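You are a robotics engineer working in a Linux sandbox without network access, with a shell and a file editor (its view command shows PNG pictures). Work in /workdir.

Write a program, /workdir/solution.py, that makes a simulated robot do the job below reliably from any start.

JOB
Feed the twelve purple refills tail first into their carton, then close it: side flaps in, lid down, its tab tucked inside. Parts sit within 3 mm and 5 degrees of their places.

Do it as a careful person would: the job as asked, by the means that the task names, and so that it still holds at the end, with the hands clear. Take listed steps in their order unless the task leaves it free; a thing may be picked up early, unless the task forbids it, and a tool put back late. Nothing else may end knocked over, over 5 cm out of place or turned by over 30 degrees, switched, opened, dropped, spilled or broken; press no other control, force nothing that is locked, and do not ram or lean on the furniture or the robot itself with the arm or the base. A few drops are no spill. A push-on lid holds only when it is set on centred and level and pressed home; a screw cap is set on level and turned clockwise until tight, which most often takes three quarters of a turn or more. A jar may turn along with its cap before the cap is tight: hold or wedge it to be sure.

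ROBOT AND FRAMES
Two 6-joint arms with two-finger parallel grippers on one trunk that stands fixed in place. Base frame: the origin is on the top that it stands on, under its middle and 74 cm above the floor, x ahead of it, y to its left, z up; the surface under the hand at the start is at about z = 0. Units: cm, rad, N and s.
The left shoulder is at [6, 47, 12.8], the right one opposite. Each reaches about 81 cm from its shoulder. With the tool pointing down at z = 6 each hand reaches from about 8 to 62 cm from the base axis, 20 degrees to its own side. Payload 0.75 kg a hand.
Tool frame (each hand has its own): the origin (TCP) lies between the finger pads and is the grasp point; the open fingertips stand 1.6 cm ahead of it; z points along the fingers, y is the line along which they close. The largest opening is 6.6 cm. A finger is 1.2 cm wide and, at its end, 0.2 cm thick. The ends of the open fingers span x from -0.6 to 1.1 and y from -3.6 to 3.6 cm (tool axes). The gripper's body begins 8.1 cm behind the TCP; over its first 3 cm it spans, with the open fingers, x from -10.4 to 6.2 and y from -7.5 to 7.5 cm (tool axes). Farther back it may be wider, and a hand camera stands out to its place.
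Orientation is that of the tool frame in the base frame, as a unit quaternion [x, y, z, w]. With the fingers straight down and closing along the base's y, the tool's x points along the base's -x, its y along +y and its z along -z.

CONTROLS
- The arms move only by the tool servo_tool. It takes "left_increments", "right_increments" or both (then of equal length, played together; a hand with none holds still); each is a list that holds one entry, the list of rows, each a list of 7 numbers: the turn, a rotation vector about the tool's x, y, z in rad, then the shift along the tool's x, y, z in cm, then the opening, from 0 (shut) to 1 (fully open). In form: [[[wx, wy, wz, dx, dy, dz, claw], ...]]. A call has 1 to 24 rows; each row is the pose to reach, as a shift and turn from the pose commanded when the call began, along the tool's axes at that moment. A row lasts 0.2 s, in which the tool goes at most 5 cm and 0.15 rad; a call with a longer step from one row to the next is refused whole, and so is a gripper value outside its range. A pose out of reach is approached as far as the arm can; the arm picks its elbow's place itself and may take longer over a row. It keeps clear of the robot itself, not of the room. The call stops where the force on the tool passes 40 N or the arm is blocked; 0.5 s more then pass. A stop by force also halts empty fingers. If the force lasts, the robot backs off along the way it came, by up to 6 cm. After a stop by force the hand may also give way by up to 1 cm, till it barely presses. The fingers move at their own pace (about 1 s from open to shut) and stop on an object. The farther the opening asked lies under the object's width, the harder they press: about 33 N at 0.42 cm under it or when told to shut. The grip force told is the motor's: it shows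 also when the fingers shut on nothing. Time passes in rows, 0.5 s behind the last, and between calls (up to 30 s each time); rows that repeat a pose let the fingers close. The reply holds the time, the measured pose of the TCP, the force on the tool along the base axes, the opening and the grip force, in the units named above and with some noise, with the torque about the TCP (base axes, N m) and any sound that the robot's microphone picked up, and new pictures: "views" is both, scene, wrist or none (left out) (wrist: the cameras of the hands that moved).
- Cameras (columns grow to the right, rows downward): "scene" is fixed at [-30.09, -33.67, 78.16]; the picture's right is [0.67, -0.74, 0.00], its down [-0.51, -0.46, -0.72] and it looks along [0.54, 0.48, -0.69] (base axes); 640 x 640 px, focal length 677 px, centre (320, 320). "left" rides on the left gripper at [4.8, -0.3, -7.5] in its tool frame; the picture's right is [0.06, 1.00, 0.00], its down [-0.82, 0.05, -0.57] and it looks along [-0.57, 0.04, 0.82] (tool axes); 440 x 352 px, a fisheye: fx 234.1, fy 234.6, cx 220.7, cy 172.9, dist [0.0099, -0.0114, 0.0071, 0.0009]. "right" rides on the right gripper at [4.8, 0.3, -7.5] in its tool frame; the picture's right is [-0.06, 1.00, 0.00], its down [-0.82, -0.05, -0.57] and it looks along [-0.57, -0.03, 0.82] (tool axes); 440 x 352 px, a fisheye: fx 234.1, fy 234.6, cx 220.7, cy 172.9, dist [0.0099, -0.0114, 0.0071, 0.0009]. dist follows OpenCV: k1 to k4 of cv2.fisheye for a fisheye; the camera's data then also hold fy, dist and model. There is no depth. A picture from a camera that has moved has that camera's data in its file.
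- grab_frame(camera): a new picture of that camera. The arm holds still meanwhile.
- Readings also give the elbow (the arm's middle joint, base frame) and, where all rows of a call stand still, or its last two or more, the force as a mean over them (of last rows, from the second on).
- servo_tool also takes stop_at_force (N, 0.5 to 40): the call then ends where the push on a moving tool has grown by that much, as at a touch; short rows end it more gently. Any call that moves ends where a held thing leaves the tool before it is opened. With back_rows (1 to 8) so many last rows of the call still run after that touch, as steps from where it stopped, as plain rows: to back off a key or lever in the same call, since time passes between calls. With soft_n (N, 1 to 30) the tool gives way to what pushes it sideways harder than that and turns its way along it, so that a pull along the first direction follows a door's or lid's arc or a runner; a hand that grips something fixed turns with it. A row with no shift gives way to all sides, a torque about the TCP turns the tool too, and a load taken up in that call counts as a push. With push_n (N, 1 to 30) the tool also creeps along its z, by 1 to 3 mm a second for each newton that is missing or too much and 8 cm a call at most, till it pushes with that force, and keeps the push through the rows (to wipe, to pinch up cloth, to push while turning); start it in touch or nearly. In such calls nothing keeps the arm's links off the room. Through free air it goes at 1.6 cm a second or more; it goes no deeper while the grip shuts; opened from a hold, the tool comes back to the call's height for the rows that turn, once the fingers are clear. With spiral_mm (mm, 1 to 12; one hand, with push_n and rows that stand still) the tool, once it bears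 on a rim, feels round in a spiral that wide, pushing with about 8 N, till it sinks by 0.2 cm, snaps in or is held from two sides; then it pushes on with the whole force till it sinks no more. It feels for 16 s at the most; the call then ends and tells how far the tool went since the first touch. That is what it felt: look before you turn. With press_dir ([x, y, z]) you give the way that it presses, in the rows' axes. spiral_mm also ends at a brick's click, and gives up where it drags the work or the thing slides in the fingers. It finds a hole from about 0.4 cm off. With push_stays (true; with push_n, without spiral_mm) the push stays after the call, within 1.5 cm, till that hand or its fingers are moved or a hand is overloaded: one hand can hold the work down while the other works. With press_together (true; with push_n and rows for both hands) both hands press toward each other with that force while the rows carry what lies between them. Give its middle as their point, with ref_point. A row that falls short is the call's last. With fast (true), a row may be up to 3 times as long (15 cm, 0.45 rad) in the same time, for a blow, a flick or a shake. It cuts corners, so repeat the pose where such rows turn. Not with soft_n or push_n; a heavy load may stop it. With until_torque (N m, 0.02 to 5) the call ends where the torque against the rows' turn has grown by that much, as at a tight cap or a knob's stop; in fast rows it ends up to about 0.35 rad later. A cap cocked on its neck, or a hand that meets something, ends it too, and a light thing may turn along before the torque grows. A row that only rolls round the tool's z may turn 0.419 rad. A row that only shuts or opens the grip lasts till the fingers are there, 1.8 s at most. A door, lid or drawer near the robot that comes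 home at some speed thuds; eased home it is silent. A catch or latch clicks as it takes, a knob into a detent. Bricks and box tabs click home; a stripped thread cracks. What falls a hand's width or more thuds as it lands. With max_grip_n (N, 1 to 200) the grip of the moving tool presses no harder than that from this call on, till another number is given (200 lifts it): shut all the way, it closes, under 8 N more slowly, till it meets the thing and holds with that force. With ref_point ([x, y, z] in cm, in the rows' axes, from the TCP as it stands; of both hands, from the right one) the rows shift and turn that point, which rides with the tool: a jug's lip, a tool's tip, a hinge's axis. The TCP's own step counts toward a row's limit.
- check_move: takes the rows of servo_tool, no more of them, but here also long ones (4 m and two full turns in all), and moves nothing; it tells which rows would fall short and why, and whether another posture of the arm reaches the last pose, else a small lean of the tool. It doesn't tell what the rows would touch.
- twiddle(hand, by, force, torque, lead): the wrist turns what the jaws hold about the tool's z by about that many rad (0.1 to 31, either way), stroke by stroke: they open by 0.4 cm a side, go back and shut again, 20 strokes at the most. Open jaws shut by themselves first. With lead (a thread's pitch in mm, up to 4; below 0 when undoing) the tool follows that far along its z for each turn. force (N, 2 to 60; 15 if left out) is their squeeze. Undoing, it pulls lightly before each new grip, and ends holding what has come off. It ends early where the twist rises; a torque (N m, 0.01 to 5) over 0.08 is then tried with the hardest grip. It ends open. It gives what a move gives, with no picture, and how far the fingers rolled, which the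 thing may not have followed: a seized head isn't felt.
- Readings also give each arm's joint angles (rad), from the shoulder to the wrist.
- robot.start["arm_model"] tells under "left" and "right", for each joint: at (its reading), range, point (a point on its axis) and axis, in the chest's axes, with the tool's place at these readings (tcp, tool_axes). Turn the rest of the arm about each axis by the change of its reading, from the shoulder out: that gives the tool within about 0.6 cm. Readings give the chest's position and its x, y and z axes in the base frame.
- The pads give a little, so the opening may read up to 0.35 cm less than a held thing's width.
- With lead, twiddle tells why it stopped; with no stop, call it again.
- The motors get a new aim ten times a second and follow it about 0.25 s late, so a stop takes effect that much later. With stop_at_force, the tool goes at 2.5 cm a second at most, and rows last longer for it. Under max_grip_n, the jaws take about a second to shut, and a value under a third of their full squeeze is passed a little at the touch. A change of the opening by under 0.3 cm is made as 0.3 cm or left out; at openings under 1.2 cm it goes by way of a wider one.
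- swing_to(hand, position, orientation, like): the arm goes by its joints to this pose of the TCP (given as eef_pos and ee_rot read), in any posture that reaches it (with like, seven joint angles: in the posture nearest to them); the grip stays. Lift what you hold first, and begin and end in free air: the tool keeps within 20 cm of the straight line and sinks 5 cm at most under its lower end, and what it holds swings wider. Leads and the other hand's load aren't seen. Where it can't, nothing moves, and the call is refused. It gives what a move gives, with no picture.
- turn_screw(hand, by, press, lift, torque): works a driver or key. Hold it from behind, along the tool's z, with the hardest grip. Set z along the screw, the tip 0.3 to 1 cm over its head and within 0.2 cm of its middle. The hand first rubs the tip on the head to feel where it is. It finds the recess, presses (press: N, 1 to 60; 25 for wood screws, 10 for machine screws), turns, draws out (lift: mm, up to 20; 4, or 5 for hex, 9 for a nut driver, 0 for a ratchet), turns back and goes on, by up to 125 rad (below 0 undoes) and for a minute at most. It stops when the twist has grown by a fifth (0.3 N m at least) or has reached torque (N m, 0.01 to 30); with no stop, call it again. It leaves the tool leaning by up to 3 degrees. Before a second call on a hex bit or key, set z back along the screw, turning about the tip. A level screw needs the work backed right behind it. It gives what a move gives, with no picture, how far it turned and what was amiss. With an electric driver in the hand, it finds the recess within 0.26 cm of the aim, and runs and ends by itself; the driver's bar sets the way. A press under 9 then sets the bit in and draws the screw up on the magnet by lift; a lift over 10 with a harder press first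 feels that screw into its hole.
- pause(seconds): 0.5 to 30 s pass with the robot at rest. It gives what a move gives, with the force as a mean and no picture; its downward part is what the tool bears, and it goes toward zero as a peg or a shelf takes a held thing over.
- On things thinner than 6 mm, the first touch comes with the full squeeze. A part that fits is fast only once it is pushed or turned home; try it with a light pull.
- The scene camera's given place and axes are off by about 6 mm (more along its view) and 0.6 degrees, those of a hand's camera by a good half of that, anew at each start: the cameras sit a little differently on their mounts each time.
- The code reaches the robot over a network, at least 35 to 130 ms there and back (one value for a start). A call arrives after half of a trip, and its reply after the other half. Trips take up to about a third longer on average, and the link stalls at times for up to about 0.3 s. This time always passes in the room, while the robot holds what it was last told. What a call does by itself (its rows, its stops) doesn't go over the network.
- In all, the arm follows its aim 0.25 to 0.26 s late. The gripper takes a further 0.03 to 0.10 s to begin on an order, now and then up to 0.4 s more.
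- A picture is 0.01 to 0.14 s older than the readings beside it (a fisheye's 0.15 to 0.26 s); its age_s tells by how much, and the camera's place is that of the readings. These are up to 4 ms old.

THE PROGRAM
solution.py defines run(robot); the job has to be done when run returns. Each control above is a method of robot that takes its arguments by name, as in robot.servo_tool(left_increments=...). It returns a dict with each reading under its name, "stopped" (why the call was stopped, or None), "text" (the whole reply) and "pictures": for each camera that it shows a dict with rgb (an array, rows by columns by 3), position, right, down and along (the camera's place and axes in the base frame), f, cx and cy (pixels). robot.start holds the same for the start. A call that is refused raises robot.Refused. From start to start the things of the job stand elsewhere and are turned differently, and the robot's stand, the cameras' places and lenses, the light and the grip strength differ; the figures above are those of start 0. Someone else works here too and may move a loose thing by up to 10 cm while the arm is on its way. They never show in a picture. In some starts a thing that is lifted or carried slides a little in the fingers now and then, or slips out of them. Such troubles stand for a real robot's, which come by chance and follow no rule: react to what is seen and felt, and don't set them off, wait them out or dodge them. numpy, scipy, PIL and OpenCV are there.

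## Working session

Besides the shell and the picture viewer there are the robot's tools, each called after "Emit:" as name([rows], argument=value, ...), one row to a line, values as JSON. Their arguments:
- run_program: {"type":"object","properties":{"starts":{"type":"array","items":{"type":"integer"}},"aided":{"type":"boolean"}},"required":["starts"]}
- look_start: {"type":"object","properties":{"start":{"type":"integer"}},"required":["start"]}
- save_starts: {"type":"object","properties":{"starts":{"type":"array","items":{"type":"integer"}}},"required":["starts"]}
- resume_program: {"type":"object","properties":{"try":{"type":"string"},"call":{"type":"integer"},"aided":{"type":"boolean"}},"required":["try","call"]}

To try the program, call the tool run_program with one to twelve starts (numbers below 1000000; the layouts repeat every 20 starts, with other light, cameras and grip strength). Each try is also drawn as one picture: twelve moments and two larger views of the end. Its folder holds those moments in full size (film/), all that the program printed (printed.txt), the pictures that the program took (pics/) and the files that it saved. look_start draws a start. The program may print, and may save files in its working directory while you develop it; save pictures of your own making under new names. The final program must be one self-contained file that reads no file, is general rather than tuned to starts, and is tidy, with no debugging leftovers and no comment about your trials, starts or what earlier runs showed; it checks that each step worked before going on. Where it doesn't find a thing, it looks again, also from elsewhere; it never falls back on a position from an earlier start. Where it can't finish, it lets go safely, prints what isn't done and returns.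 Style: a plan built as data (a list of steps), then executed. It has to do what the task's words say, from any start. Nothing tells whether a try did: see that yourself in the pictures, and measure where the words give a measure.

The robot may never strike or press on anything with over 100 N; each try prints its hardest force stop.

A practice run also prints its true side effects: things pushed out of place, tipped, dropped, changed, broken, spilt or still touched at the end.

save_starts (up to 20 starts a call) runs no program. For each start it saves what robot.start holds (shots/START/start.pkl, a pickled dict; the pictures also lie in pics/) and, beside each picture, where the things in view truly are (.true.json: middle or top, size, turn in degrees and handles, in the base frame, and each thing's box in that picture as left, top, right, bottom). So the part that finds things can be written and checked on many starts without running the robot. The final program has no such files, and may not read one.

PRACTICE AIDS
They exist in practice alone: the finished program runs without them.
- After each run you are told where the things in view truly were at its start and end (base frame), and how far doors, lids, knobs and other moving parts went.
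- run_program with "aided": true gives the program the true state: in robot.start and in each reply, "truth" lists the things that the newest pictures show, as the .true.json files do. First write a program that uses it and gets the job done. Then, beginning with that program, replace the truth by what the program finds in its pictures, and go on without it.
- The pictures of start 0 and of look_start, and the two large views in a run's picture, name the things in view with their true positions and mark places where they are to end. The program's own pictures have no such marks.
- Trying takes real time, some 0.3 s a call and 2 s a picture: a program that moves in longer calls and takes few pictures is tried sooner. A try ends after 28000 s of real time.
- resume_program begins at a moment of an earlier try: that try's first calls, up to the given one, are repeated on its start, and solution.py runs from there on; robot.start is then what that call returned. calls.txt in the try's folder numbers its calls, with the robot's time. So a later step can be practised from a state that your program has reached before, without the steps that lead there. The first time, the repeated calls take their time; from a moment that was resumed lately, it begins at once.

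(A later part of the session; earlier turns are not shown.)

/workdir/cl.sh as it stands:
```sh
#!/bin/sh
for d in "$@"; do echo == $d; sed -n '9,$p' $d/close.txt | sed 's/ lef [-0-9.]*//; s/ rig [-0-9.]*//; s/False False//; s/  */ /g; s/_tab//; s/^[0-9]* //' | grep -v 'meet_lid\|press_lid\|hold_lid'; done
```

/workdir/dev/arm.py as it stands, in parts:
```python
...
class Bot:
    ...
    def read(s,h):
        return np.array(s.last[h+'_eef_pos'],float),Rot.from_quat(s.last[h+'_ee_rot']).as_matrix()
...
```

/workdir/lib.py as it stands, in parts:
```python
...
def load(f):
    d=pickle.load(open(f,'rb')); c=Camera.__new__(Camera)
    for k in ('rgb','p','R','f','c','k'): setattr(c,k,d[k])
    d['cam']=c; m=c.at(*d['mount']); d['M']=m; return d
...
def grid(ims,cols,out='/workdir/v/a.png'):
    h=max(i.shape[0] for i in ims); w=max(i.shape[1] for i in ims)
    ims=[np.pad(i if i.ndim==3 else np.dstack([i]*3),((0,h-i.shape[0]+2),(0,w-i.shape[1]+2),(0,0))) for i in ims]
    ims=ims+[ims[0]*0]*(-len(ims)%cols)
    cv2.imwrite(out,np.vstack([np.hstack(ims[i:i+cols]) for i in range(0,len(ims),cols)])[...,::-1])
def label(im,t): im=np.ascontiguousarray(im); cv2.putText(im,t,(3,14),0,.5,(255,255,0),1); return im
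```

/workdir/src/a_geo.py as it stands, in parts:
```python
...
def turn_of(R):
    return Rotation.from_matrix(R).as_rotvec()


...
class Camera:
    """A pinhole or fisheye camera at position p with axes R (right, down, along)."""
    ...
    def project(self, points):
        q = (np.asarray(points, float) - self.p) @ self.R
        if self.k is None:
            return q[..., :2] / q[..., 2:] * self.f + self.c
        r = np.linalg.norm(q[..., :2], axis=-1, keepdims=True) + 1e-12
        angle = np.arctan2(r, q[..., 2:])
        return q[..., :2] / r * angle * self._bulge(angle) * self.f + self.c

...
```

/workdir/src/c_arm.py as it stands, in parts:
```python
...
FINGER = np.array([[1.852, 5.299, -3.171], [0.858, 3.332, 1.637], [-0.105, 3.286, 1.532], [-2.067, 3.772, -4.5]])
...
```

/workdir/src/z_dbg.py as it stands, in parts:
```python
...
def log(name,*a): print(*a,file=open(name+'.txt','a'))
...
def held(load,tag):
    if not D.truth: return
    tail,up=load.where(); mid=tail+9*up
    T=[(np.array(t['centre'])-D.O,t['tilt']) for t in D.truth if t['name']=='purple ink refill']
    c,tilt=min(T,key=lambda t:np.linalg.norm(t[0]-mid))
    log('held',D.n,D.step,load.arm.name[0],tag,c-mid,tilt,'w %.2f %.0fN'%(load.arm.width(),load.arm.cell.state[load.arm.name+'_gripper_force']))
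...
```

```bash
cd /workdir; cat > hs.py <<'E'
import sys,re,numpy as np
for d in sys.argv[1:]:
    R={'l':[],'r':[]}
    for l in open(d+'/held.txt'):
        m=re.search(r' ([lr]) mouth \[(.*?)\] (\d+) w ([\d.]+) (\d+)N',l)
        if m: R[m[1]].append([*map(float,m[2].split()),float(m[3]),float(m[4]),float(m[5])])
    o=d[-9:]
    for h in 'lr':
        a=np.array(R[h]); o+=' | %s x%+.2f(%.2f) y%+.2f(%.2f) z%+.2f(%.2f) w%.2f-%.2f %d-%dN'%(h,*[v for i in range(3) for v in (np.median(a[:,i]),np.ptp(a[:,i]))],a[:,4].min(),a[:,4].max(),a[:,5].min(),a[:,5].max())
    print(o)
    L=[l for l in open(d+'/log.txt') if 'feed refill' in l]
    print('     ',L[-1].split(' ',4)[-1].strip(), 'HIGH@'+','.join(l.split()[3] for l in L if 'HIGH' in l))
E
python3 hs.py runs/045_*; grep -h thud runs/045_*/extra.txt | cut -c1-60 | tr '\n' ';'
```

```text
start1021 | l x+0.02(0.09) y-0.11(0.04) z-0.11(0.12) w0.15-0.19 32-33N | r x+0.01(0.15) y+0.13(0.15) z-0.07(0.21) w0.15-0.15 32-33N
      (1.8 -1.2|88) (1.0 -1.3|87) (0.5 -1.3|87) (-0.4 -1.3|87) (-1.0 -1.3|87) (-1.7 -1.3|88 HIGH11.7) (1.6 1.2|88) (1.1 1.2|88) (0.3 0.9|87) (-0.3 0.9|87) (-1.0 1.1|87) (-1.6 1.2|87) HIGH@12
start1142 | l x+0.00(0.09) y-0.14(0.14) z-0.17(0.11) w0.14-0.17 32-33N | r x-0.03(0.13) y+0.11(0.15) z-0.17(0.14) w0.14-0.17 31-32N
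      (1.9 -1.3|88) (1.0 -1.3|87) (0.5 -1.3|87) (-0.1 -1.2|87) (-0.7 -1.3|87) (-1.6 -1.3|87) (1.6 1.2|88) (1.2 1.1|88) (0.4 1.2|87) (-0.3 1.2|87) (-0.9 1.2|87) (-1.5 1.2|87) HIGH@
start1263 | l x+0.09(0.08) y-0.12(0.10) z-0.24(0.29) w0.19-0.20 26-26N | r x-0.08(0.13) y+0.10(0.16) z-0.16(0.07) w0.17-0.20 26-26N
      (1.8 -1.1|88) (0.9 -1.2|87) (0.4 -1.1|88) (-0.3 -1.1|87) (-0.9 -1.1|87) (-1.6 -0.9|87) (1.6 1.4|88) (1.1 1.2|88) (0.3 1.3|87) (-0.3 1.3|87) (-0.9 1.3|87) (-1.4 1.3|87) HIGH@
start1384 | l x-0.01(0.09) y-0.11(0.19) z-0.17(0.11) w0.14-0.18 33-33N | r x-0.04(0.06) y+0.04(0.09) z-0.11(0.29) w0.14-0.20 33-33N
      (1.9 -1.3|89) (1.0 -1.2|88) (0.5 -1.3|88) (-0.3 -1.3|87) (-0.9 -1.3|87) (-1.9 -1.3|89) (1.7 1.1|88) (1.1 1.1|88) (0.3 1.2|87) (-0.2 1.2|87) (-0.9 0.9|87) (-1.5 1.2|87) HIGH@
start1505 | l x-0.09(0.09) y-0.10(0.06) z-0.09(0.11) w0.12-0.21 33-33N | r x-0.14(0.05) y+0.08(0.23) z-0.18(0.09) w0.15-0.18 32-34N
      (1.8 -1.2|88) (1.0 -1.1|87) (0.5 -1.2|87) (-0.2 -1.2|87) (-0.9 -1.2|87) (-1.5 -1.2|87) (1.6 1.3|88) (1.2 1.2|88) (0.4 1.3|87) (-0.2 1.3|87) (-0.9 1.2|87) (-1.5 1.3|87) HIGH@
start1626 | l x-0.06(0.06) y-0.17(0.16) z-0.14(0.19) w0.14-0.18 32-33N | r x-0.10(0.14) y+0.09(0.31) z-0.14(0.16) w0.14-0.18 32-34N
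      (1.4 -1.2|88) (0.7 -1.2|88) (0.0 -1.2|87) (-0.7 -1.2|87) (-1.4 -0.1|88 HIGH12.2) (-2.1 -1.1|90) (1.8 1.2|88) (1.3 1.3|88) (0.7 1.3|87) (0.1 1.3|87) (-0.5 1.3|86) (-1.1 1.4|86) HIGH@12
start1747 | l x+0.35(0.20) y-0.10(0.27) z-0.13(0.12) w0.26-0.29 30-31N | r x-0.10(0.07) y+0.10(0.15) z-0.15(0.26) w0.15-0.19 30-32N
      (2.0 -1.0|90) (1.3 -1.3|90) (0.6 -1.3|90) (-0.2 -1.3|90) (-0.7 -1.2|90) (-1.9 -0.8|90) (1.6 1.1|90) (1.1 1.2|90) (0.3 1.2|90) (-0.3 1.2|90) (-1.0 1.2|90) (-1.7 1.1|90) HIGH@
start1868 | l x-0.03(0.09) y-0.23(0.08) z-0.25(0.43) w0.15-0.18 20-21N | r x-0.14(0.05) y+0.08(0.14) z-0.17(0.43) w0.15-0.22 21-21N
      (1.8 -1.0|89) (1.0 -1.2|88) (0.5 -1.3|88) (-0.2 -1.0|87) (-0.8 -1.2|87) (-1.6 -1.1|87) (1.6 1.3|88) (1.1 1.3|88) (0.4 1.2|87) (-0.3 1.2|87) (-0.9 1.2|87) (-1.4 1.3|87) HIGH@
start1989 | l x+0.03(0.03) y-0.07(0.08) z-0.10(0.11) w0.14-0.20 27-28N | r x-0.10(0.13) y+0.04(0.37) z-0.14(0.07) w0.14-0.19 28-28N
      (1.6 -1.2|87) (1.1 -1.3|87) (0.5 -1.3|86) (-0.1 -1.3|86) (-0.9 -1.4|87) (-1.6 -0.6|87 HIGH12.3) (1.7 1.2|88) (0.9 1.2|87) (0.3 1.2|87) (-0.4 1.2|86) (-0.9 0.7|86) (-1.3 0.9|86) HIGH@12
start2110 | l x+0.06(0.07) y-0.11(0.14) z-0.10(0.12) w0.13-0.20 33-33N | r x-0.15(0.07) y+0.12(0.15) z-0.14(0.24) w0.13-0.18 32-33N
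      (1.9 -1.0|89) (1.1 -1.3|88) (0.5 -1.3|88) (-0.3 -1.3|87) (-0.9 -1.3|87) (-1.6 -1.3|87) (1.6 1.2|88) (1.0 1.2|88) (0.3 1.0|87) (-0.2 1.2|87) (-0.9 1.2|87) (-1.5 1.1|87) HIGH@
start2231 | l x-0.11(0.10) y-0.06(0.13) z-0.16(0.08) w0.15-0.19 33-33N | r x-0.07(0.10) y+0.17(0.12) z-0.23(0.33) w0.15-0.19 32-33N
      (1.8 -1.2|88) (1.1 -1.3|87) (0.6 -1.2|87) (-0.2 -1.2|87) (-0.8 -1.0|87) (-1.6 -1.2|87) (1.6 1.3|88) (1.1 1.2|88) (0.4 1.3|87) (-0.2 1.2|87) (-0.8 1.1|87) (-1.5 1.3|87) HIGH@
start2352 | l x+0.01(0.07) y-0.16(0.19) z-0.12(0.11) w0.14-0.20 33-34N | r x-0.06(0.09) y+0.08(0.09) z-0.18(0.14) w0.14-0.17 33-33N
      (1.8 -1.2|89) (1.0 -1.3|88) (0.5 -1.2|88) (-0.2 -1.3|87) (-0.9 -1.3|87) (-1.5 -1.1|87) (1.6 1.3|88) (1.0 1.1|88) (0.3 1.2|87) (-0.2 1.0|87) (-0.9 1.2|87) (-1.4 1.2|87) HIGH@
```

```bash
cd /workdir; ./cl.sh runs/045_start1021 runs/045_start1747  | cut -c1-130; grep -n "refill 9\|refill 8" runs/045_start1747/{held,log,extra}.txt | cut -d: -f3- | cut -c1-200
```

```text
== runs/045_start1021
r settled T[-0.62 -1.15 1.56] lid 21.6 tuc 12.7 [2.1 0. ] est 20.6
l settled F[-3.75 1.3 ] B[ 2.58 -0.46] w6.57 0N lid 24.9 tuc 12.7 [2.1 0. ] est 24.0
l pinch F[-3.2 1.19] B[ 2.18 -0.28] w5.58 4N lid 32.2 tuc 32.1 [ 1.8 -0.1] 
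l pinch F[-2.16 0.65] B[ 2.1 -0.35] w4.37 7N lid 37.4 tuc 100 [1.8 0. ] 
l pinch F[-1.98 0.49] B[ 2.27 -0.36] w4.34 7N lid 34.9 tuc 100 [2. 0.1] 
r settled T[-0.88 -1.25 1.53] lid 20.1 tuc 58.8 [2.1 0.1] est 18.8
l settled F[-3.43 0.6 ] B[ 2.9 -1.08] w6.54 0N lid 17.4 tuc 58.4 [2.1 0.1] est 15.0
l pinch F[-2.98 0.49] B[ 2.37 -0.96] w5.55 0N lid 17.3 tuc 58.2 [2. 0.1] 
l pinch F[-2.16 0.26] B[ 2.29 -0.76] w4.56 6N lid 15.6 tuc 97.2 [2. 0.] 
r settled T[-0.82 -1.22 1.72] lid 24.2 tuc 59.3 [2. 0.] est 21.7
l settled F[-3.49 0.76] B[ 2.89 -0.92] w6.60 0N lid 24.3 tuc 59 [2. 0.] est 21.8
l pinch F[-2.9 0.39] B[ 2.31 -0.98] w5.39 0N lid 24.6 tuc 65.5 [1.9 0.1] 
l pinch F[-2.13 0.24] B[ 2.26 -0.77] w4.50 3N lid 23.2 tuc 100 [1.9 0.1] 
l pinch F[-1.96 0.1 ] B[ 2.42 -0.75] w4.46 2N lid 20.4 tuc 100 [2.1 0.1] 
r tuck T[-1.32 -1.05 0.88] lid 10.2 tuc 93.7 [2.1 0. ] 
l tuck F[-2.37 1.18] B[2.76 0.1 ] w5.24 0N lid 10.4 tuc 89.1 [2. 0.1] 
TOP 4.0 lid 5.1 tuc 86.7 [2. 0.1]
== runs/045_start1747
r settled T[-0.81 -1.25 1.67] lid 22.2 tuc 18.7 [2. 0.3] est 21.2
l settled F[-3.45 0.61] B[ 2.88 -1.1 ] w6.56 0N lid 20.9 tuc 17.2 [2. 0.3] est 19.6
l pinch F[-3.06 0.52] B[ 2.7 -0.99] w5.95 6N lid 18.6 tuc 17 [2.4 0.3] 
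l pinch F[-2.91 0.35] B[ 2.79 -0.97] w5.85 3N lid 18.8 tuc 25 [2.5 0.2] 
r settled T[-0.85 -1.24 1.55] lid 20.5 tuc 52.6 [2. 0.4] est 19.3
l settled F[-3.46 0.74] B[ 2.92 -0.98] w6.60 0N lid 22.8 tuc 52.1 [2. 0.4] est 22.3
l pinch F[-2.92 0.53] B[ 2.39 -0.93] w5.51 0N lid 24.3 tuc 69.3 [1.9 0.5] 
l pinch F[-2.49 0.35] B[ 2.28 -0.79] w4.90 5N lid 25.7 tuc 90.3 [1.9 0.2] 
r settled T[-0.83 -1.22 1.41] lid 18.7 tuc 53 [2. 0.4] est 17.3
l settled F[-3.5 0.83] B[ 2.88 -0.88] w6.60 0N lid 17.6 tuc 52.5 [2. 0.4] est 16.1
l pinch F[-2.74 0.67] B[ 2.42 -0.71] w5.34 0N lid 17.8 tuc 74.8 [2. 0.4] 
l pinch F[-2.32 0.61] B[ 2.41 -0.53] w4.86 3N lid 17.2 tuc 89.6 [2. 0.3] 
r settled T[-0.72 -1.2 1.54] lid 20.3 tuc 53.3 [2.1 0.3] est 19.7
l settled F[-3.7 0.53] B[ 2.67 -1.21] w6.60 0N lid 21 tuc 52.8 [2.1 0.3] est 20.5
l pinch F[-3.06 0.4 ] B[ 2.05 -1. ] w5.30 0N lid 24.8 tuc 82.4 [1.6 0.4] 
l pinch F[-2.79 0.36] B[ 2.03 -0.77] w4.95 5N lid 25.5 tuc 90.8 [1.6 0.3] 
r settled T[-1. -1.11 1.52] lid 18.6 tuc 53 [2.1 0.4] est 18.1
l settled F[-3.52 0.61] B[ 2.86 -1.1 ] w6.60 0N lid 20 tuc 52.8 [2.1 0.4] est 19.6
l pinch F[-2.68 0.23] B[ 2.38 -1.13] w5.24 1N lid 22.4 tuc 83.7 [2. 0.4] 
l pinch F[-2.47 0.15] B[ 2.31 -0.96] w4.91 6N lid 22.4 tuc 91 [2. 0.3] 
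253 feed refill 8 l mouth [ 0.39 -0.02 -0.11] 90 w 0.26 31N
261 feed refill 8 l low [-0.07  0.37  1.46] 89 w 0.26 31N
288 feed refill 9 l mouth [ 0.24 -0.1  -0.08] 89 w 0.29 31N
296 feed refill 9 l mouth [ 0.44  0.1  -0.16] 91 w 0.29 31N
302 feed refill 9 l low [0.29 0.47 1.28] 89 w 0.29 31N
275 feed refill 8 (2.1 -1.1|90) (1.3 -1.3|90) (0.6 -1.3|90) (-0.3 -1.2|90) (1.6 1.0|90) (1.1 1.2|90) (0.3 1.2|90) (-0.3 1.2|90)
313 feed refill 9 (2.1 -1.1|90) (1.4 -1.3|90) (0.8 -1.3|90) (0.0 -1.3|89) (-0.7 -1.2|90) (1.7 1.1|90) (1.1 1.2|90) (0.5 1.2|89) (-0.2 1.2|89)
```

```bash
cd /workdir; grep -v swing runs/045_start1747/log.txt | cut -c1-230 | sed 's/feed refill//'; grep swing runs/045_start1747/log.txt | tr '\n' ' '; cat runs/045_start1747/held.txt | sed 's/feed refill//' | head -8; sed -n 1,12p runs/045_start1747/close.txt | cut -c1-150;  cat runs/045_start1747/extra.txt | cut -c1-150 | grep -v body
```

```text
51  1 (1.9 -1.0|90)
84  2 (1.9 -1.0|90) (1.2 1.0|90)
119  3 (1.9 -1.0|90) (1.5 1.0|88) (0.6 1.2|91)
147  4 (1.9 -1.0|90) (0.7 -1.2|90) (1.4 1.1|90) (1.0 1.2|90)
173  5 (2.0 -1.0|90) (1.1 -1.1|89) (0.5 -1.3|89) (1.5 1.0|90) (1.0 1.2|90)
210  6 (2.0 -0.9|90) (1.1 -1.0|88) (0.5 -1.2|88) (1.5 1.2|89) (1.1 1.3|89) (0.1 1.2|88)
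240  7 (2.0 -0.9|90) (1.1 -1.0|88) (0.5 -1.2|88) (1.5 1.2|89) (1.1 1.3|89) (0.1 1.2|88) (-0.3 1.3|88)
275  8 (2.1 -1.1|90) (1.3 -1.3|90) (0.6 -1.3|90) (-0.3 -1.2|90) (1.6 1.0|90) (1.1 1.2|90) (0.3 1.2|90) (-0.3 1.2|90)
313  9 (2.1 -1.1|90) (1.4 -1.3|90) (0.8 -1.3|90) (0.0 -1.3|89) (-0.7 -1.2|90) (1.7 1.1|90) (1.1 1.2|90) (0.5 1.2|89) (-0.2 1.2|89)
343  10 (2.0 -0.9|90) (1.3 -1.2|90) (0.6 -1.2|90) (-0.2 -1.2|90) (-0.7 -1.1|90) (1.7 1.2|90) (1.1 1.3|90) (0.4 1.3|90) (-0.3 1.3|90) (-1.2 1.3|88)
375  11 (2.0 -0.9|90) (1.3 -1.2|89) (0.7 -1.2|89) (0.0 -1.2|88) (-0.5 -1.1|88) (1.6 1.2|90) (1.1 1.3|90) (0.4 1.3|89) (-0.2 1.3|89) (-1.1 1.3|87) (-1.6 1.2|86)
406  12 (2.0 -1.0|90) (1.3 -1.3|90) (0.6 -1.3|90) (-0.2 -1.3|90) (-0.7 -1.2|90) (-1.9 -0.8|90) (1.6 1.1|90) (1.1 1.2|90) (0.3 1.2|90) (-0.3 1.2|90) (-1.0 1.2|90) (-1.7 1.1|90)
419 fold in the right flap (2.0 -1.1|90) (1.2 -1.4|90) (0.6 -1.3|90) (-0.2 -1.3|90) (-0.7 -1.3|90) (-1.8 -0.8|89) (1.6 1.1|90) (1.0 1.2|90) (0.3 1.2|90) (-0.3 1.2|90) (-1.0 1.2|90) (-1.7 1.1|90)
434 fold in the left flap (1.2 -1.3|90) (0.6 -1.3|90) (-0.2 -1.3|90) (-0.8 -1.3|90) (-2.0 -0.8|90) (1.6 1.2|90) (1.0 1.2|90) (0.3 1.2|90) (-0.3 1.2|90) (-1.1 1.2|90) (-1.7 1.2|90)
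461 bring the lid down (-0.9 -0.9|90) (1.6 1.6|90) (1.0 1.6|90) (0.3 1.6|90) (-0.4 1.6|90) (-1.1 1.6|90) (-1.8 1.6|90)
669 tuck in the tab (-1.0 -0.8|90)
37 swing -0.8 66 swing 0.2 99 swing 0.2 135 swing 0.0 162 swing -0.2 188 swing 0.5 225 swing -0.2 253 swing -0.2 288 swing 0.0 296 swing 0.8 326 swing 0.8 357 swing 0.2 390 swing -1.2 37  1 l mouth [ 0.4  -0.16 -0.2 ] 90 w 0.26 31N
41  1 l low [0.08 0.26 1.24] 89 w 0.26 31N
66  2 r mouth [-0.13  0.11 -0.17] 89 w 0.19 31N
75  2 r low [-0.34 -0.33  1.01] 88 w 0.19 31N
99  3 r mouth [-0.09  0.13 -0.15] 90 w 0.19 31N
107  3 r low [-0.36 -0.12  1.04] 88 w 0.19 31N
135  4 l mouth [ 0.35 -0.12 -0.12] 90 w 0.26 31N
141  4 l low [-0.19  0.24  1.17] 89 w 0.26 31N
436 l lower_lid F[-0.6   0.93] B[3.16 2.2 ] w4.00 0N lef 2.2 lid 102.2 rig 26.8 tuc 18.7 [2.1 0.4] 
438 l lower_lid F[-0.71  1.  ] B[2.14 2.2 ] w3.13 0N lef 2.6 lid 84.6 rig 25.9 tuc 18.7 [2.1 0.2] 
440 l lower_lid F[-0.82  1.  ] B[1.21 1.86] w2.23 0N lef 1.5 lid 63.4 rig 24.1 tuc 18.7 [1.9 0.2] 
449 r meet_lid T[ 0.12 -1.17  2.38] lef 0 lid 41.2 rig 10.1 tuc 18.7 [1.9 0.2] 
453 r lower_lid T[-0.61 -1.15  1.38] lef 4.6 lid 19.3 rig 4.6 tuc 18.7 [2.  0.6] 
455 r press_lid T[-1.13 -1.1   0.27] lef 1.4 lid -0 rig 1.4 tuc 18.7 [2.  0.3] 
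457 r press_lid T[-1.37 -1.15  2.76] lef 6.1 lid 35 rig 8.2 tuc 18.7 [2.  0.3] 
461 TOP 41.1 False False lef 6.1 lid 42.4 rig 10.5 tuc 18.7 [2.  0.3]
478 r meet_lid T[ 0.24 -1.14  2.43] lef 6.1 lid 41.2 rig 10.1 tuc 18.7 [2.  0.3] 
480 r hold_lid T[-0.65 -1.16  1.76] lef 5.7 lid 24.8 rig 5.7 tuc 18.7 [2.  0.3] 
483 r settled T[-0.81 -1.25  1.67] lid 22.2 rig 5.1 tuc 18.7 [2.  0.3] est 21.2
495 l settled F[-3.45  0.61] B[ 2.88 -1.1 ] w6.56 0N lid 20.9 rig 4.9 tuc 17.2 [2.  0.3] est 19.6
500 tuck in the tab ['stopped in row 3 (left hand): the held thing left the tool; the commanded pose is now the measured one']
```

View /workdir/runs/045_start1747/film.png

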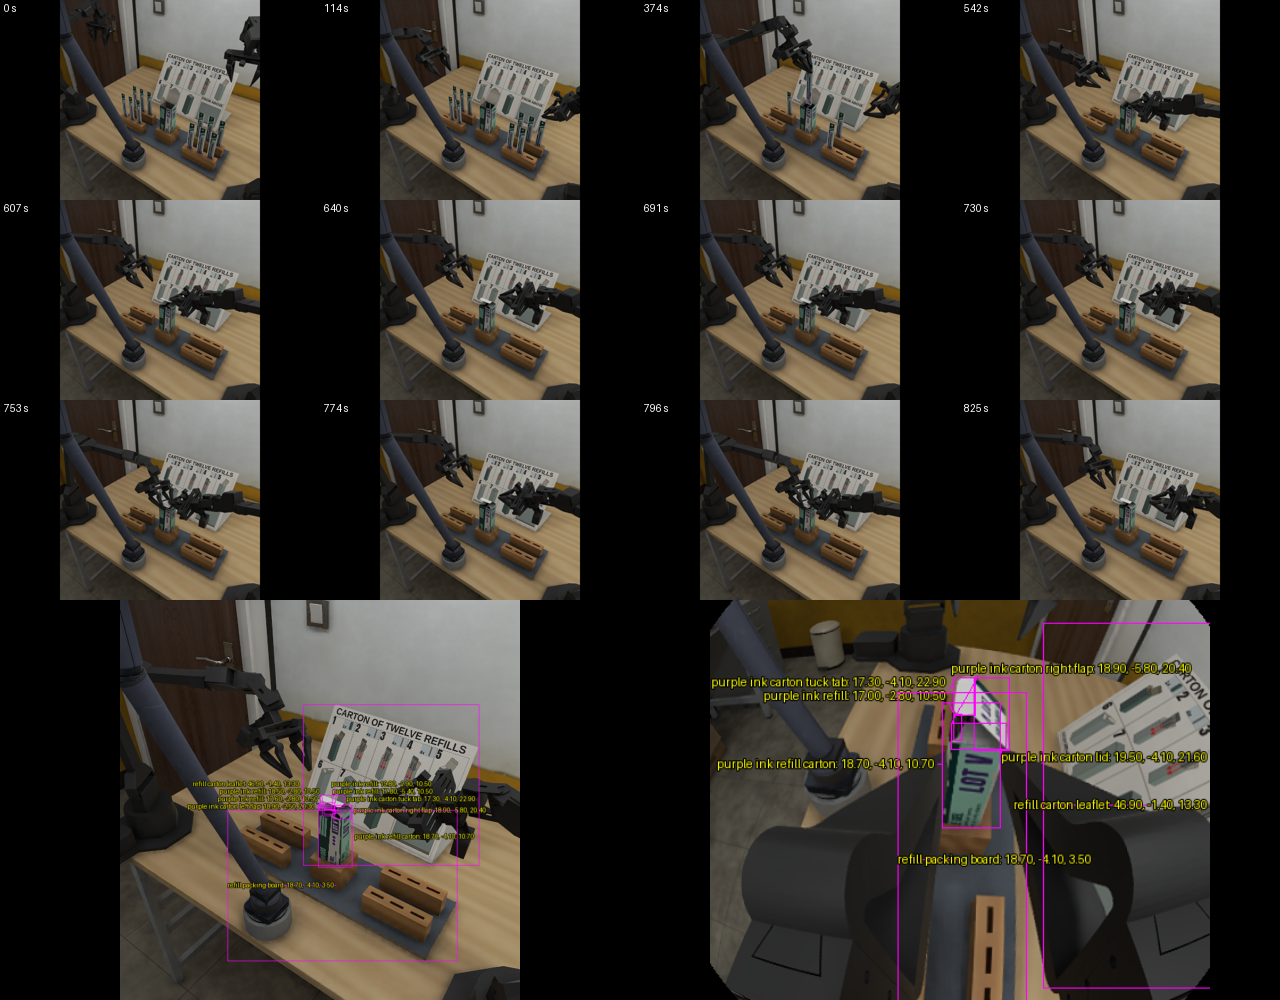

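```bash
cd /workdir; cat > t36.py <<'E'
from lib import *
def start_pose(run,h):
    import re
    j=json.load(open(f'{run}/pics/000_{h}.json')); return j
ims=[]
for run,h in (('runs/044_start633','left'),('runs/045_start1747','left'),('runs/045_start1021','left')):
    S=eval(open(glob.glob(run+'/state_4_*.txt')[0]).read().split(' ',2)[2])
    import zlib,base64
    S=pickle.loads(zlib.decompress(base64.b85decode(S)))
    m=Camera.__new__(Camera); m.__dict__.update(S['arms'][h]['mount'])
    print(run,m.p,np.degrees(turn_of(m.R)),m.f,m.c)
    fs=sorted(glob.glob(f'{run}/pics/*_{h}.png'))
    for f,w in ((fs[0],6.6),(fs[7],0.1)):
        im=cv2.imread(f)[...,::-1]; im=(255*(im/255)**.5).astype(np.uint8); k=1.5
        im=np.ascontiguousarray(cv2.resize(im,None,fx=k,fy=k,interpolation=cv2.INTER_CUBIC))
        for side in (1,-1):
            C=(FINGER-[0,(6.6-w)/2,0])*[1,side,1]
            for i in range(3):
                for t in np.linspace(0,1,8):
                    u=(m.project(C[i]+t*(C[i+1]-C[i]))+.5)*k-.5; cv2.circle(im,tuple(np.round(u).astype(int).tolist()),1,(255,0,0),-1)
        ims.append(label(im[120:480],f[5:]))
grid(ims,2)
E
python3 t36.py
```

```text
runs/044_start633 [ 5.04  0.35 -7.62] [-28.08 -26.15  83.8 ] [234.1 234.6] [220.7 172.9]
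runs/045_start1747 [ 4.41 -0.77 -6.53] [-28.16 -26.72  83.95] [234.1 234.6] [220.7 172.9]
runs/045_start1021 [ 5.12 -0.39 -7.41] [-28.14 -26.12  83.81] [234.1 234.6] [220.7 172.9]
```

View /workdir/v/a.png

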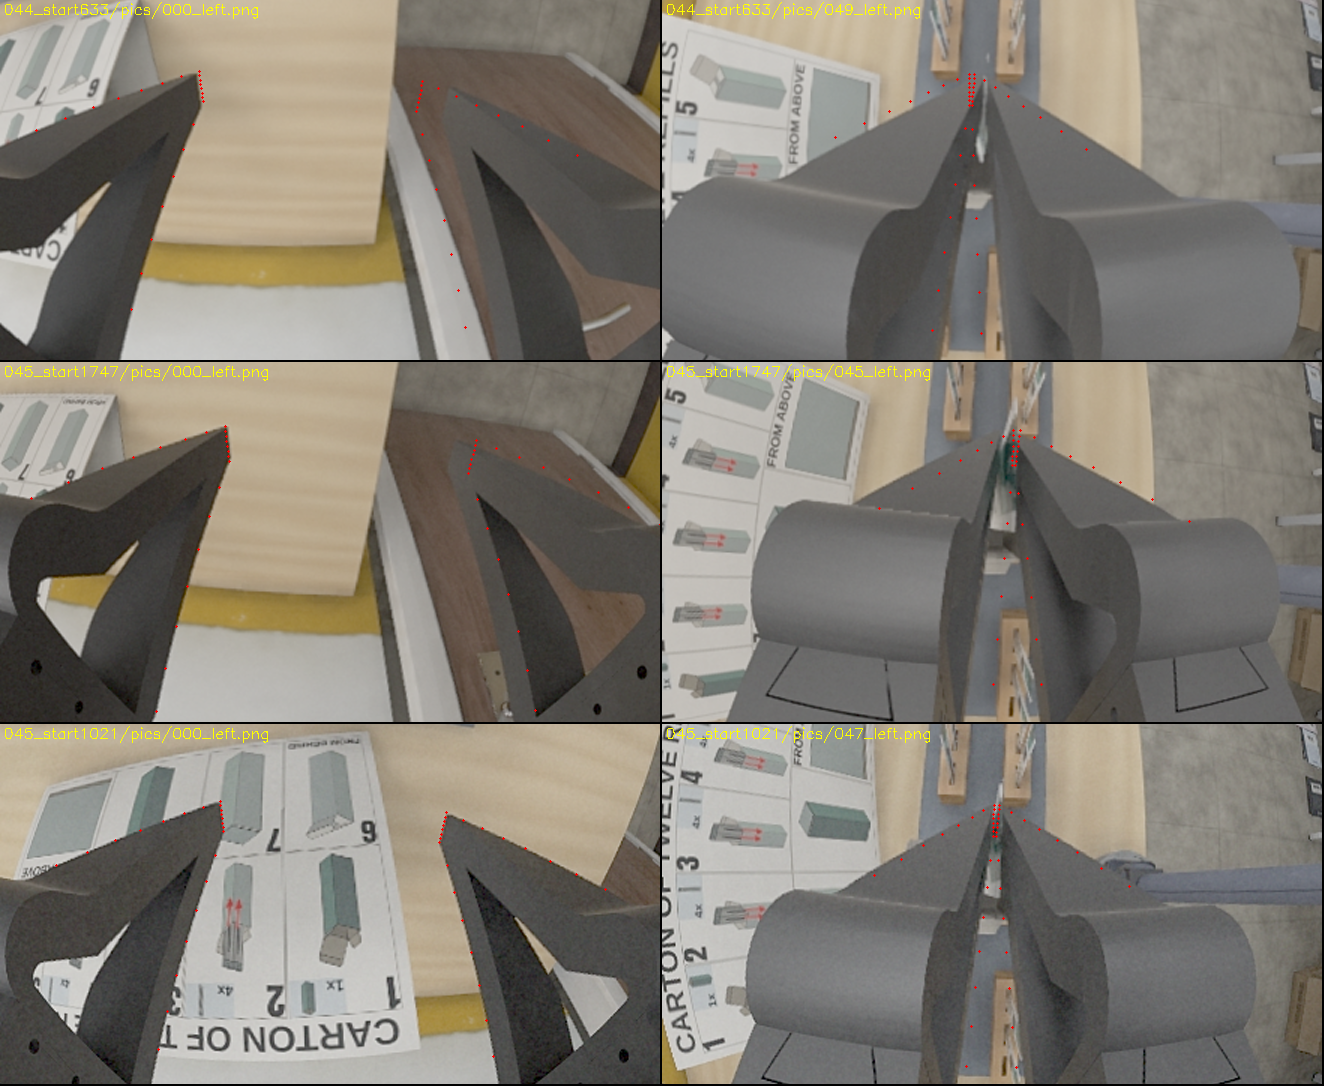

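```bash
cd /workdir; for s in 1626 1989; do grep -v swing runs/045_start$s/log.txt | sed -n '1,12p' | cut -c1-230 | sed 's/feed refill//; s/^[0-9]* //' | awk 'NR==1||NR>=6'; done; grep "refill 10" runs/045_start1989/held.txt;  grep swing runs/045_start1989/log.txt | tr '\n' ' '; for s in 1021 1626 1989; do grep "fold in" runs/045_start$s/log.txt | cut -c1-230; done
```

```text
 1 (-0.3 -1.2|103)
 6 (1.2 -1.2|87) (0.7 -1.2|87) (-1.6 -1.3|94) (1.7 1.1|87) (1.3 1.2|87) (0.3 1.1|86)
 7 (1.2 -1.1|87) (0.6 -1.1|87) (-1.8 -1.2|92) (1.7 1.2|87) (1.2 1.3|87) (0.3 1.2|86) (-0.3 1.2|88)
 8 (1.2 -1.1|87) (0.6 -1.1|87) (-0.4 -1.1|86) (-1.9 -1.2|92) (1.7 1.2|87) (1.2 1.2|87) (0.3 1.2|86) (-0.1 1.2|86)
 9 (1.2 -1.1|87) (0.6 -1.1|87) (-0.3 -1.2|86) (-0.8 -1.0|85) (-2.1 -1.2|90) (1.7 1.2|87) (1.2 1.2|87) (0.3 1.2|86) (-0.1 1.2|86)
 10 (1.3 -1.1|87) (0.7 -1.1|87) (-0.1 -1.1|86) (-0.6 -1.1|86) (-2.0 -1.1|90) (1.7 1.2|87) (1.2 1.3|87) (0.4 1.3|86) (-0.2 1.3|86) (-0.9 1.1|85)
 11 (1.2 -1.1|87) (0.6 -1.1|87) (-0.2 -1.1|86) (-0.7 -1.2|86) (-2.0 -1.2|90) (1.7 1.2|87) (1.2 1.3|87) (0.4 1.3|86) (-0.2 1.3|86) (-0.9 1.1|86) (-1.7 1.3|88)
 12 (1.4 -1.2|88) (0.7 -1.2|88) (0.0 -1.2|87) (-0.7 -1.2|87) (-1.4 -0.1|88 HIGH12.2) (-2.1 -1.1|90) (1.8 1.2|88) (1.3 1.3|88) (0.7 1.3|87) (0.1 1.3|87) (-0.5 1.3|86) (-1.1 1.4|86)
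 1 (1.9 -1.2|89)
 6 (1.4 -1.1|86) (0.9 -1.2|86) (-1.4 -1.2|95) (1.5 1.3|87) (0.6 1.2|85) (-1.6 1.3|94)
 7 (1.4 -1.1|86) (0.9 -1.2|86) (-1.7 -1.2|93) (1.5 1.3|87) (0.6 1.2|85) (-0.7 1.3|90) (-1.9 1.3|92)
 8 (1.4 -1.2|86) (0.9 -1.2|86) (0.0 -1.1|85) (-1.9 -1.3|90) (1.5 1.2|87) (0.6 1.1|85) (0.2 1.2|85) (-1.9 1.3|90)
 9 (1.4 -1.2|86) (0.9 -1.3|86) (0.0 -1.1|85) (-0.5 -1.2|85) (-2.0 -1.3|90) (1.5 1.2|87) (0.6 1.1|85) (0.2 1.2|85) (-1.9 1.3|90)
 10 (1.5 -1.1|86) (1.0 -1.2|86) (0.3 -1.2|85) (-0.3 -1.2|85) (-0.9 -1.2|86) (1.6 1.3|87) (0.8 1.3|86) (0.2 1.3|86) (-0.7 1.2|85) (-1.2 0.7|85)
 11 (1.5 -1.1|87) (1.0 -1.2|87) (0.3 -1.1|86) (-0.3 -1.2|86) (-1.0 -1.3|87) (1.6 1.3|87) (0.9 1.3|86) (0.2 1.4|86) (-0.5 1.3|86) (-1.1 0.7|86) (-1.5 1.0|86)
 12 (1.6 -1.2|87) (1.1 -1.3|87) (0.5 -1.3|86) (-0.1 -1.3|86) (-0.9 -1.4|87) (-1.6 -0.6|87 HIGH12.3) (1.7 1.2|88) (0.9 1.2|87) (0.3 1.2|87) (-0.4 1.2|86) (-0.9 0.7|86) (-1.3 0.9|86)
326 feed refill 10 r mouth [-0.07  0.02 -0.15] 90 w 0.18 28N
336 feed refill 10 r mouth [-0.08  0.07 -0.11] 90 w 0.18 28N
345 feed refill 10 r mouth [-0.1  -0.03 -0.14] 90 w 0.18 28N
355 feed refill 10 r mouth [-0.15 -0.12 -0.1 ] 90 w 0.18 28N
364 feed refill 10 r mouth [-0.12 -0.24 -0.17] 90 w 0.18 28N
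371 feed refill 10 r low [-0.17 -0.72  0.97] 89 w 0.18 28N
40 swing -0.2 72 swing 1.8 99 swing 1.5 127 swing 0.0 162 swing 0.5 196 swing 1.5 234 swing 1.0 267 swing 0.5 297 swing 0.0 326 swing 1.5 336 swing 1.0 345 swing -0.8 355 swing -1.0 364 swing -1.5 392 swing 0.2 425 swing -0.2 419 fold in the right flap (1.8 -1.2|88) (1.0 -1.3|87) (0.5 -1.3|87) (-0.4 -1.3|87) (-1.0 -1.3|87) (-1.7 -1.3|88) (1.6 1.2|88) (1.1 1.2|88) (0.3 0.9|87) (-0.3 0.9|87) (-1.0 1.2|87) (-1.7 1.2|88)
430 fold in the left flap (1.8 -1.3|88) (1.0 -1.3|87) (0.5 -1.3|87) (-0.4 -1.3|87) (-1.0 -1.3|87) (-1.7 -1.3|88) (1.6 1.2|88) (1.1 1.2|88) (0.3 0.9|87) (-0.3 0.9|87) (-1.0 1.1|87) (-1.7 1.2|88)
413 fold in the right flap (1.4 -1.2|88) (0.7 -1.2|88) (0.0 -1.2|87) (-0.7 -1.3|87) (-2.1 -1.2|90) (1.8 1.2|88) (1.3 1.3|88) (0.7 1.3|87) (0.1 1.3|87) (-0.5 1.3|86) (-1.1 1.3|86) (-1.4 0.1|89 HIGH12.1)
423 fold in the left flap (1.4 -1.2|88) (0.7 -1.2|88) (0.1 -1.2|87) (-0.7 -1.3|87) (-1.4 -0.1|88 HIGH11.5) (-2.1 -1.2|90) (1.8 1.2|89) (1.3 1.3|89) (0.7 1.3|87) (0.1 1.3|87) (-0.5 1.3|86) (-1.1 1.3|86)
451 fold in the right flap (1.6 -1.2|87) (1.1 -1.3|87) (0.5 -1.3|86) (-0.2 -1.3|86) (-0.9 -1.4|87) (-1.6 -0.3|86 HIGH12.2) (1.7 1.2|88) (0.9 1.2|87) (0.3 1.2|87) (-0.4 1.2|86) (-0.8 0.8|86) (-1.3 0.9|86)
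461 fold in the left flap (1.1 -1.3|87) (0.5 -1.3|87) (-0.1 -1.3|87) (-0.8 -1.4|87) (-1.6 -0.3|86 HIGH11.5) (1.7 1.2|88) (1.0 1.3|87) (0.3 1.3|87) (-0.4 1.3|86) (-0.8 0.9|86) (-1.2 1.0|86)
```

```bash
cd /workdir; ./cl.sh runs/045_start1263 runs/045_start1384 runs/045_start1505 runs/045_start1626 runs/045_start2231 runs/045_start2352 | sed 's/pinch //; s/settled/set/; s/\[/ /g; s/\]//g; s/  */ /g' | awk '/^==/{n=0} /^r set/{n++} n<=1' | cut -c1-100
```

```text
== runs/045_start1263
r set T -0.8 -1.33 1.17 lid 14 tuc 12.8 2. 0.1 est 13.7
l set F -3.61 0.85 B 2.74 -0.87 w6.58 0N lid 19.9 tuc 11.8 2. 0.1 est 19.6
l F -3.29 0.79 B 2.4 -0.77 w5.90 4N lid 20.2 tuc 15.5 2.2 0. 
l F -3.08 0.56 B 2.52 -0.76 w5.76 3N lid 21.4 tuc 30.8 2.3 0. 
l F -2.08 0.11 B 2.35 -0.8 w4.52 2N lid 26.4 tuc 100 2.1 0.1 
== runs/045_start1384
r set T -0.86 -1.18 1.36 lid 16.8 tuc 12.5 2. 0. est 16.4
l set F -3.63 0.6 B 2.75 -1.11 w6.61 0N lid 13.1 tuc 0 2. 0. est 12.3
l F -3.29 0.47 B 2.53 -1.09 w6.03 4N lid 11.1 tuc 0.1 2.3 0. 
l F -3.08 0.35 B 2.73 -0.96 w5.96 5N lid 8 tuc -0 2.5 0. 
l F -1.98 0.46 B 2.4 -0.41 w4.46 0N lid 26 tuc 100 2.1 0. 
== runs/045_start1505
r set T -0.81 -1.13 1.5 lid 17.3 tuc 12.4 2. 0. est 18.6
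l set F -3.52 1. B 2.82 -0.71 w6.57 0N lid 19.6 tuc 12.4 2. 0. est 20.9
l F -3.08 0.95 B 2.57 -0.56 w5.85 6N lid 18 tuc 11.8 2.3 0. 
l F -3.02 0.69 B 2.6 -0.59 w5.76 4N lid 18.7 tuc 24 2.4 0. 
l F -1.9 0.3 B 2.49 -0.55 w4.47 1N lid 31.3 tuc 100 2.2 0. 
== runs/045_start1626
r set T -0.85 -1.1 1.58 lid 19.7 tuc 12.6 2. 0. est 19.6
l set F -3.6 1.31 B 2.73 -0.39 w6.56 0N lid 23.5 tuc 12.6 2. 0. est 23.4
l F -3.16 0.97 B 2.41 -0.49 w5.76 6N lid 22.9 tuc 14 2.2 0. 
l F -2.98 0.72 B 2.57 -0.49 w5.68 3N lid 23.5 tuc 28 2.4 0. 
== runs/045_start2231
r set T -0.81 -1.19 1.36 lid 16.3 tuc 12.3 2. 0. est 16.6
l set F -3.61 0.61 B 2.78 -1.09 w6.61 0N lid 13.8 tuc 12.3 2. 0. est 13.2
l F -3.43 0.25 B 2.4 -1.31 w6.04 6N lid 12.9 tuc 14.4 2.2 0. 
l F -3.08 0.02 B 2.74 -1.32 w5.97 4N lid 10.7 tuc 19.6 2.5 0.1 
l F -1.92 0.28 B 2.45 -0.57 w4.45 4N lid 17.4 tuc 99.4 2.2 0.1 
r tuck T -0.97 -0.99 1.61 lid 17.5 tuc 99.3 2.2 0.1 
l loosen F -2.11 0.24 B 2.56 -0.66 w4.75 0N lid 15.9 tuc 94.8 2.1 0.1
== runs/045_start2352
r set T -0.82 -1.16 1.38 lid 16.4 tuc 12.1 2. -0.1 est 16.8
l set F -3.61 1.05 B 2.76 -0.69 w6.60 0N lid 19.1 tuc 12.1 2. 0. est 19.6
l F -3.17 0.71 B 2.51 -0.81 w5.88 5N lid 20.5 tuc 23.7 2.2 0. 
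l F -2.29 0.33 B 2.12 -0.69 w4.52 7N lid 25.4 tuc 100 1.8 0.1 
l F -2.19 0.98 B 2.18 0.12 w4.45 0N lid 27.1 tuc 97.1 1.8 0. 
r tuck T -0.74 -1.09 0.86 lid 8.3 tuc 58.3 1.9 0. 
l tuck F -2.55 2.41 B 2.58 1.33 w5.24 0N lid 7.1 tuc 56.1 2.1 0. 
TOP 41.6 lid 42.7 tuc 44.4 2.1 0. 
```

```bash
cd /workdir; for s in runs/045_*; do echo -n "${s: -4} "; grep mouth $s/held.txt | sed 's/.*\([lr]\) mouth \[\(.*\)\].*/\1 \2/' | awk '{printf "%s%.2f ",$1,$4}'; echo; done; cat runs/041_start245/printed.txt | cut -c1-150; grep -h "moved" runs/*/printed.txt | sort | uniq -c; sed -n 1,3p runs/041_start245/close.txt
```

```text
1021 l-0.13 r-0.19 r-0.05 l-0.09 l-0.16 r-0.09 r-0.03 l-0.04 l-0.15 r-0.11 r0.02 l-0.06 
1142 l-0.23 r-0.16 r-0.09 l-0.22 l-0.16 r-0.23 r-0.19 l-0.17 l-0.12 r-0.17 r-0.13 l-0.16 
1263 l-0.46 r-0.15 r-0.19 l-0.25 l-0.24 r-0.17 r-0.12 l-0.17 l-0.26 r-0.15 r-0.17 l-0.19 
1384 l-0.18 r-0.34 r-0.14 l-0.21 l-0.14 r-0.06 r-0.10 l-0.17 l-0.10 r-0.11 r-0.05 l-0.18 
1505 l-0.10 r-0.18 r-0.18 l-0.15 l-0.08 r-0.18 r-0.18 l-0.04 l-0.06 r-0.17 r-0.09 l-0.14 
1626 l-0.09 r-0.25 r-0.13 l-0.21 l-0.13 r-0.15 r-0.20 l-0.20 l-0.02 r-0.12 r-0.09 l-0.15 
1747 l-0.20 r-0.17 r-0.15 l-0.12 l-0.13 r-0.15 r-0.09 l-0.11 l-0.08 l-0.16 r-0.09 r-0.35 l-0.16 
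1868 l-0.64 r-0.15 r-0.57 l-0.29 l-0.27 r-0.17 r-0.14 l-0.23 l-0.21 r-0.17 r-0.43 l-0.21 
1989 l-0.13 r-0.12 r-0.10 l-0.04 l-0.12 r-0.15 r-0.15 l-0.02 l-0.11 r-0.15 r-0.11 r-0.14 r-0.10 r-0.17 r-0.14 l-0.09 
2110 l-0.15 r-0.15 r-0.30 l-0.16 l-0.09 r-0.12 r-0.06 l-0.08 l-0.10 r-0.11 r-0.24 l-0.04 
2231 l-0.18 r-0.24 r-0.40 l-0.16 l-0.10 r-0.48 r-0.16 l-0.16 l-0.16 r-0.23 r-0.15 l-0.17 
2352 l-0.16 r-0.20 r-0.15 l-0.12 l-0.19 r-0.27 r-0.13 l-0.13 l-0.12 r-0.17 r-0.20 l-0.08 
(1.8 -1.3|88) (1.0 -1.3|87) (0.5 -1.3|87) (-0.2 -1.2|87) (-0.8 -1.3|87) (-1.5 -1.3|86) (1.6 1.2|88) (1.1 1.2|88) (0.4 1.1|87) (-0.3 1.2|87) (-0.9 1.2|
[508] STOP tuck in the tab stopped in row 4 (left hand): the force on the tool passed its limit a
tuck in the tab: the lid springs open, so its tab is not inside
tuck in the tab: the board has moved
tuck in the tab: the lid springs open, so its tab is not inside
Done: twelve refills are in the carton, and it is closed.
lid 0 tuc 83 [1.9 0.5]
      1 tuck in the tab: row 1 steps farther than a row can; nothing moved
      5 tuck in the tab: the board has moved
442 l ln 853 F[-0.5   1.35  0.7 ] B[3.29 1.98] w4.03 lef 17.9 lid 101.1 rig 14.7 tuc 12.1 [ 2.  -0.1] 
444 l ln 853 F[-0.76  1.39  0.57] B[2.01 1.72] w3.04 lef 12.5 lid 75.1 rig 15 tuc 12.1 [ 2.  -0.1] 
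446 l ln 853 F[-0.77  1.43  0.61] B[1.31 1.47] w2.28 lef 14.1 lid 56.2 rig 15.3 tuc 12.1 [ 1.9 -0.1] 
```

```bash
cd /workdir; for s in 1384 2352 1142; do echo == $s; tail -n 9 runs/045_start$s/close.txt | sed 's/\[/ /g; s/\]//g; s/  */ /g; s/False False//' | cut -c1-120; done; grep -h "click" runs/045*/extra.txt | cut -c1-80 | head -5; for s in runs/045_*; do grep TOP $s/close.txt | tail -1 | awk '{printf "%s ",$3}'; done; echo; grep -v body runs/045_start1021/extra.txt | cut -c1-120; tail -4 runs/045_start1021/close.txt
```

```text
== 1384
526 l pinch_tab F -2.98 1.28 B 2.38 -0.18 w5.56 0N lid 27.8 rig 6.3 tuc 58.3 2. 0. 
528 l pinch_tab F -2.14 0.86 B 2.11 -0.13 w4.36 6N lid 29.6 rig 6.8 tuc 100 1.8 0. 
530 l pinch_tab F -1.92 0.7 B 2.34 -0.14 w4.34 6N lid 26.3 rig 6.1 tuc 100 2.1 0.1 
532 r tuck_tab T -0.67 -1.13 1.5 lid 19.2 rig 4.5 tuc 100 2. 0.2 
534 l loosen F -2.21 0.73 B 2.46 -0.15 w4.75 0N lid 6.7 rig 2.4 tuc 88.7 2. 0.
536 l tuck_tab F -2.58 1.77 B 2.64 0.63 w5.35 0N lid 5.6 rig 2.2 tuc 87.5 2. 0. 
539 r press_lid T -1.15 -1.07 0.34 lid -0 rig 1.4 tuc 83 2. 0. 
541 r press_lid T -1.14 -1.24 2.97 lid 0 rig 1.4 tuc 83 2. 0.1 
545 TOP 2.9  lid 0 rig 1.4 tuc 83 2. 0.1
== 2352
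531 l pinch_tab F -2.81 0.6 B 2.32 -0.74 w5.30 0N lid 25.2 rig 5.8 tuc 69.7 1.9 0.1 
533 l pinch_tab F -2.07 0.27 B 2.34 -0.75 w4.52 3N lid 23.7 rig 5.5 tuc 100 2. 0.1 
536 l pinch_tab F -1.92 0.15 B 2.45 -0.68 w4.45 3N lid 21.3 rig 5 tuc 100 2.1 0.1 
538 r tuck_tab T -0.81 -0.94 1.49 lid 16.1 rig 4 tuc 100 2.2 0.3 
540 l loosen F -2.14 0.19 B 2.53 -0.7 w4.76 0N lid 7 rig 2.4 tuc 90.9 2.1 0.3
542 l tuck_tab F -2.72 1.13 B 2.53 0. w5.37 0N lid -0 rig 1.4 tuc 84.2 2. 0. 
545 r press_lid T -0.92 -0.97 0.36 lid -0 rig 1.3 tuc 83.9 1.9 0. 
547 r press_lid T -1.11 -1.3 2.49 lid 0 rig 1.4 tuc 83.8 2. 0. 
551 TOP 2.0  lid 0 rig 1.4 tuc 83.8 2. 0.
== 1142
500 l settled F -3.59 0.62 B 2.78 -1.11 w6.61 0N lid 14.8 rig 3.7 tuc 12.4 2.1 -0.1 est 14.2
502 l pinch_tab F -2.86 0.34 B 2.32 -1.06 w5.37 0N lid 17.8 rig 4.3 tuc 66.3 2. 0. 
504 l pinch_tab F -2.27 0.1 B 2.22 -0.95 w4.61 5N lid 17.7 rig 4.3 tuc 97.5 1.9 0. 
506 l pinch_tab F -2.25 0.07 B 2.22 -0.8 w4.55 2N lid 17.7 rig 4.3 tuc 97.4 1.9 0. 
508 r tuck_tab T -0.72 -1.2 0.85 lid 9.8 rig 2.9 tuc 89.6 1.9 0. 
510 l tuck_tab F -2.5 1.39 B 2.58 0.3 w5.19 0N lid 4.1 rig 2 tuc 86 2. 0.1 
513 r press_lid T -1.11 -1.11 0.31 lid -0 rig 1.4 tuc 83 2. 0.1 
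515 r press_lid T -1.21 -1.27 2.8 lid 0 rig 1.4 tuc 83 2. 0.1 
519 TOP 3.1  lid 0 rig 1.4 tuc 83 2. 0.1
4.0 3.1 0.0 2.9 0.0 -1.0 41.1 3.0 0.0 1.0 0.0 2.0 
523 tuck in the tab ['stopped in row 7 (left hand): the held thing left the tool; the commanded pose is now the measured
559 tuck in the tab ['stopped in row 7 (left hand): the held thing left the tool; the commanded pose is now the measured
563 l tuck_tab F[-2.37  1.18] B[2.76 0.1 ] w5.24 0N lid 10.4 rig 3 tuc 89.1 [2.  0.1] 
566 r press_lid T[-1.42 -0.85  0.7 ] lef 2.6 lid 7.6 rig 2.6 tuc 88 [2.  0.1] 
568 r press_lid T[-1.38 -1.    3.6 ] lid 5.1 rig 2.2 tuc 86.7 [2.  0.1] 
572 TOP 4.0 False False lid 5.1 rig 2.2 tuc 86.7 [2.  0.1]
```

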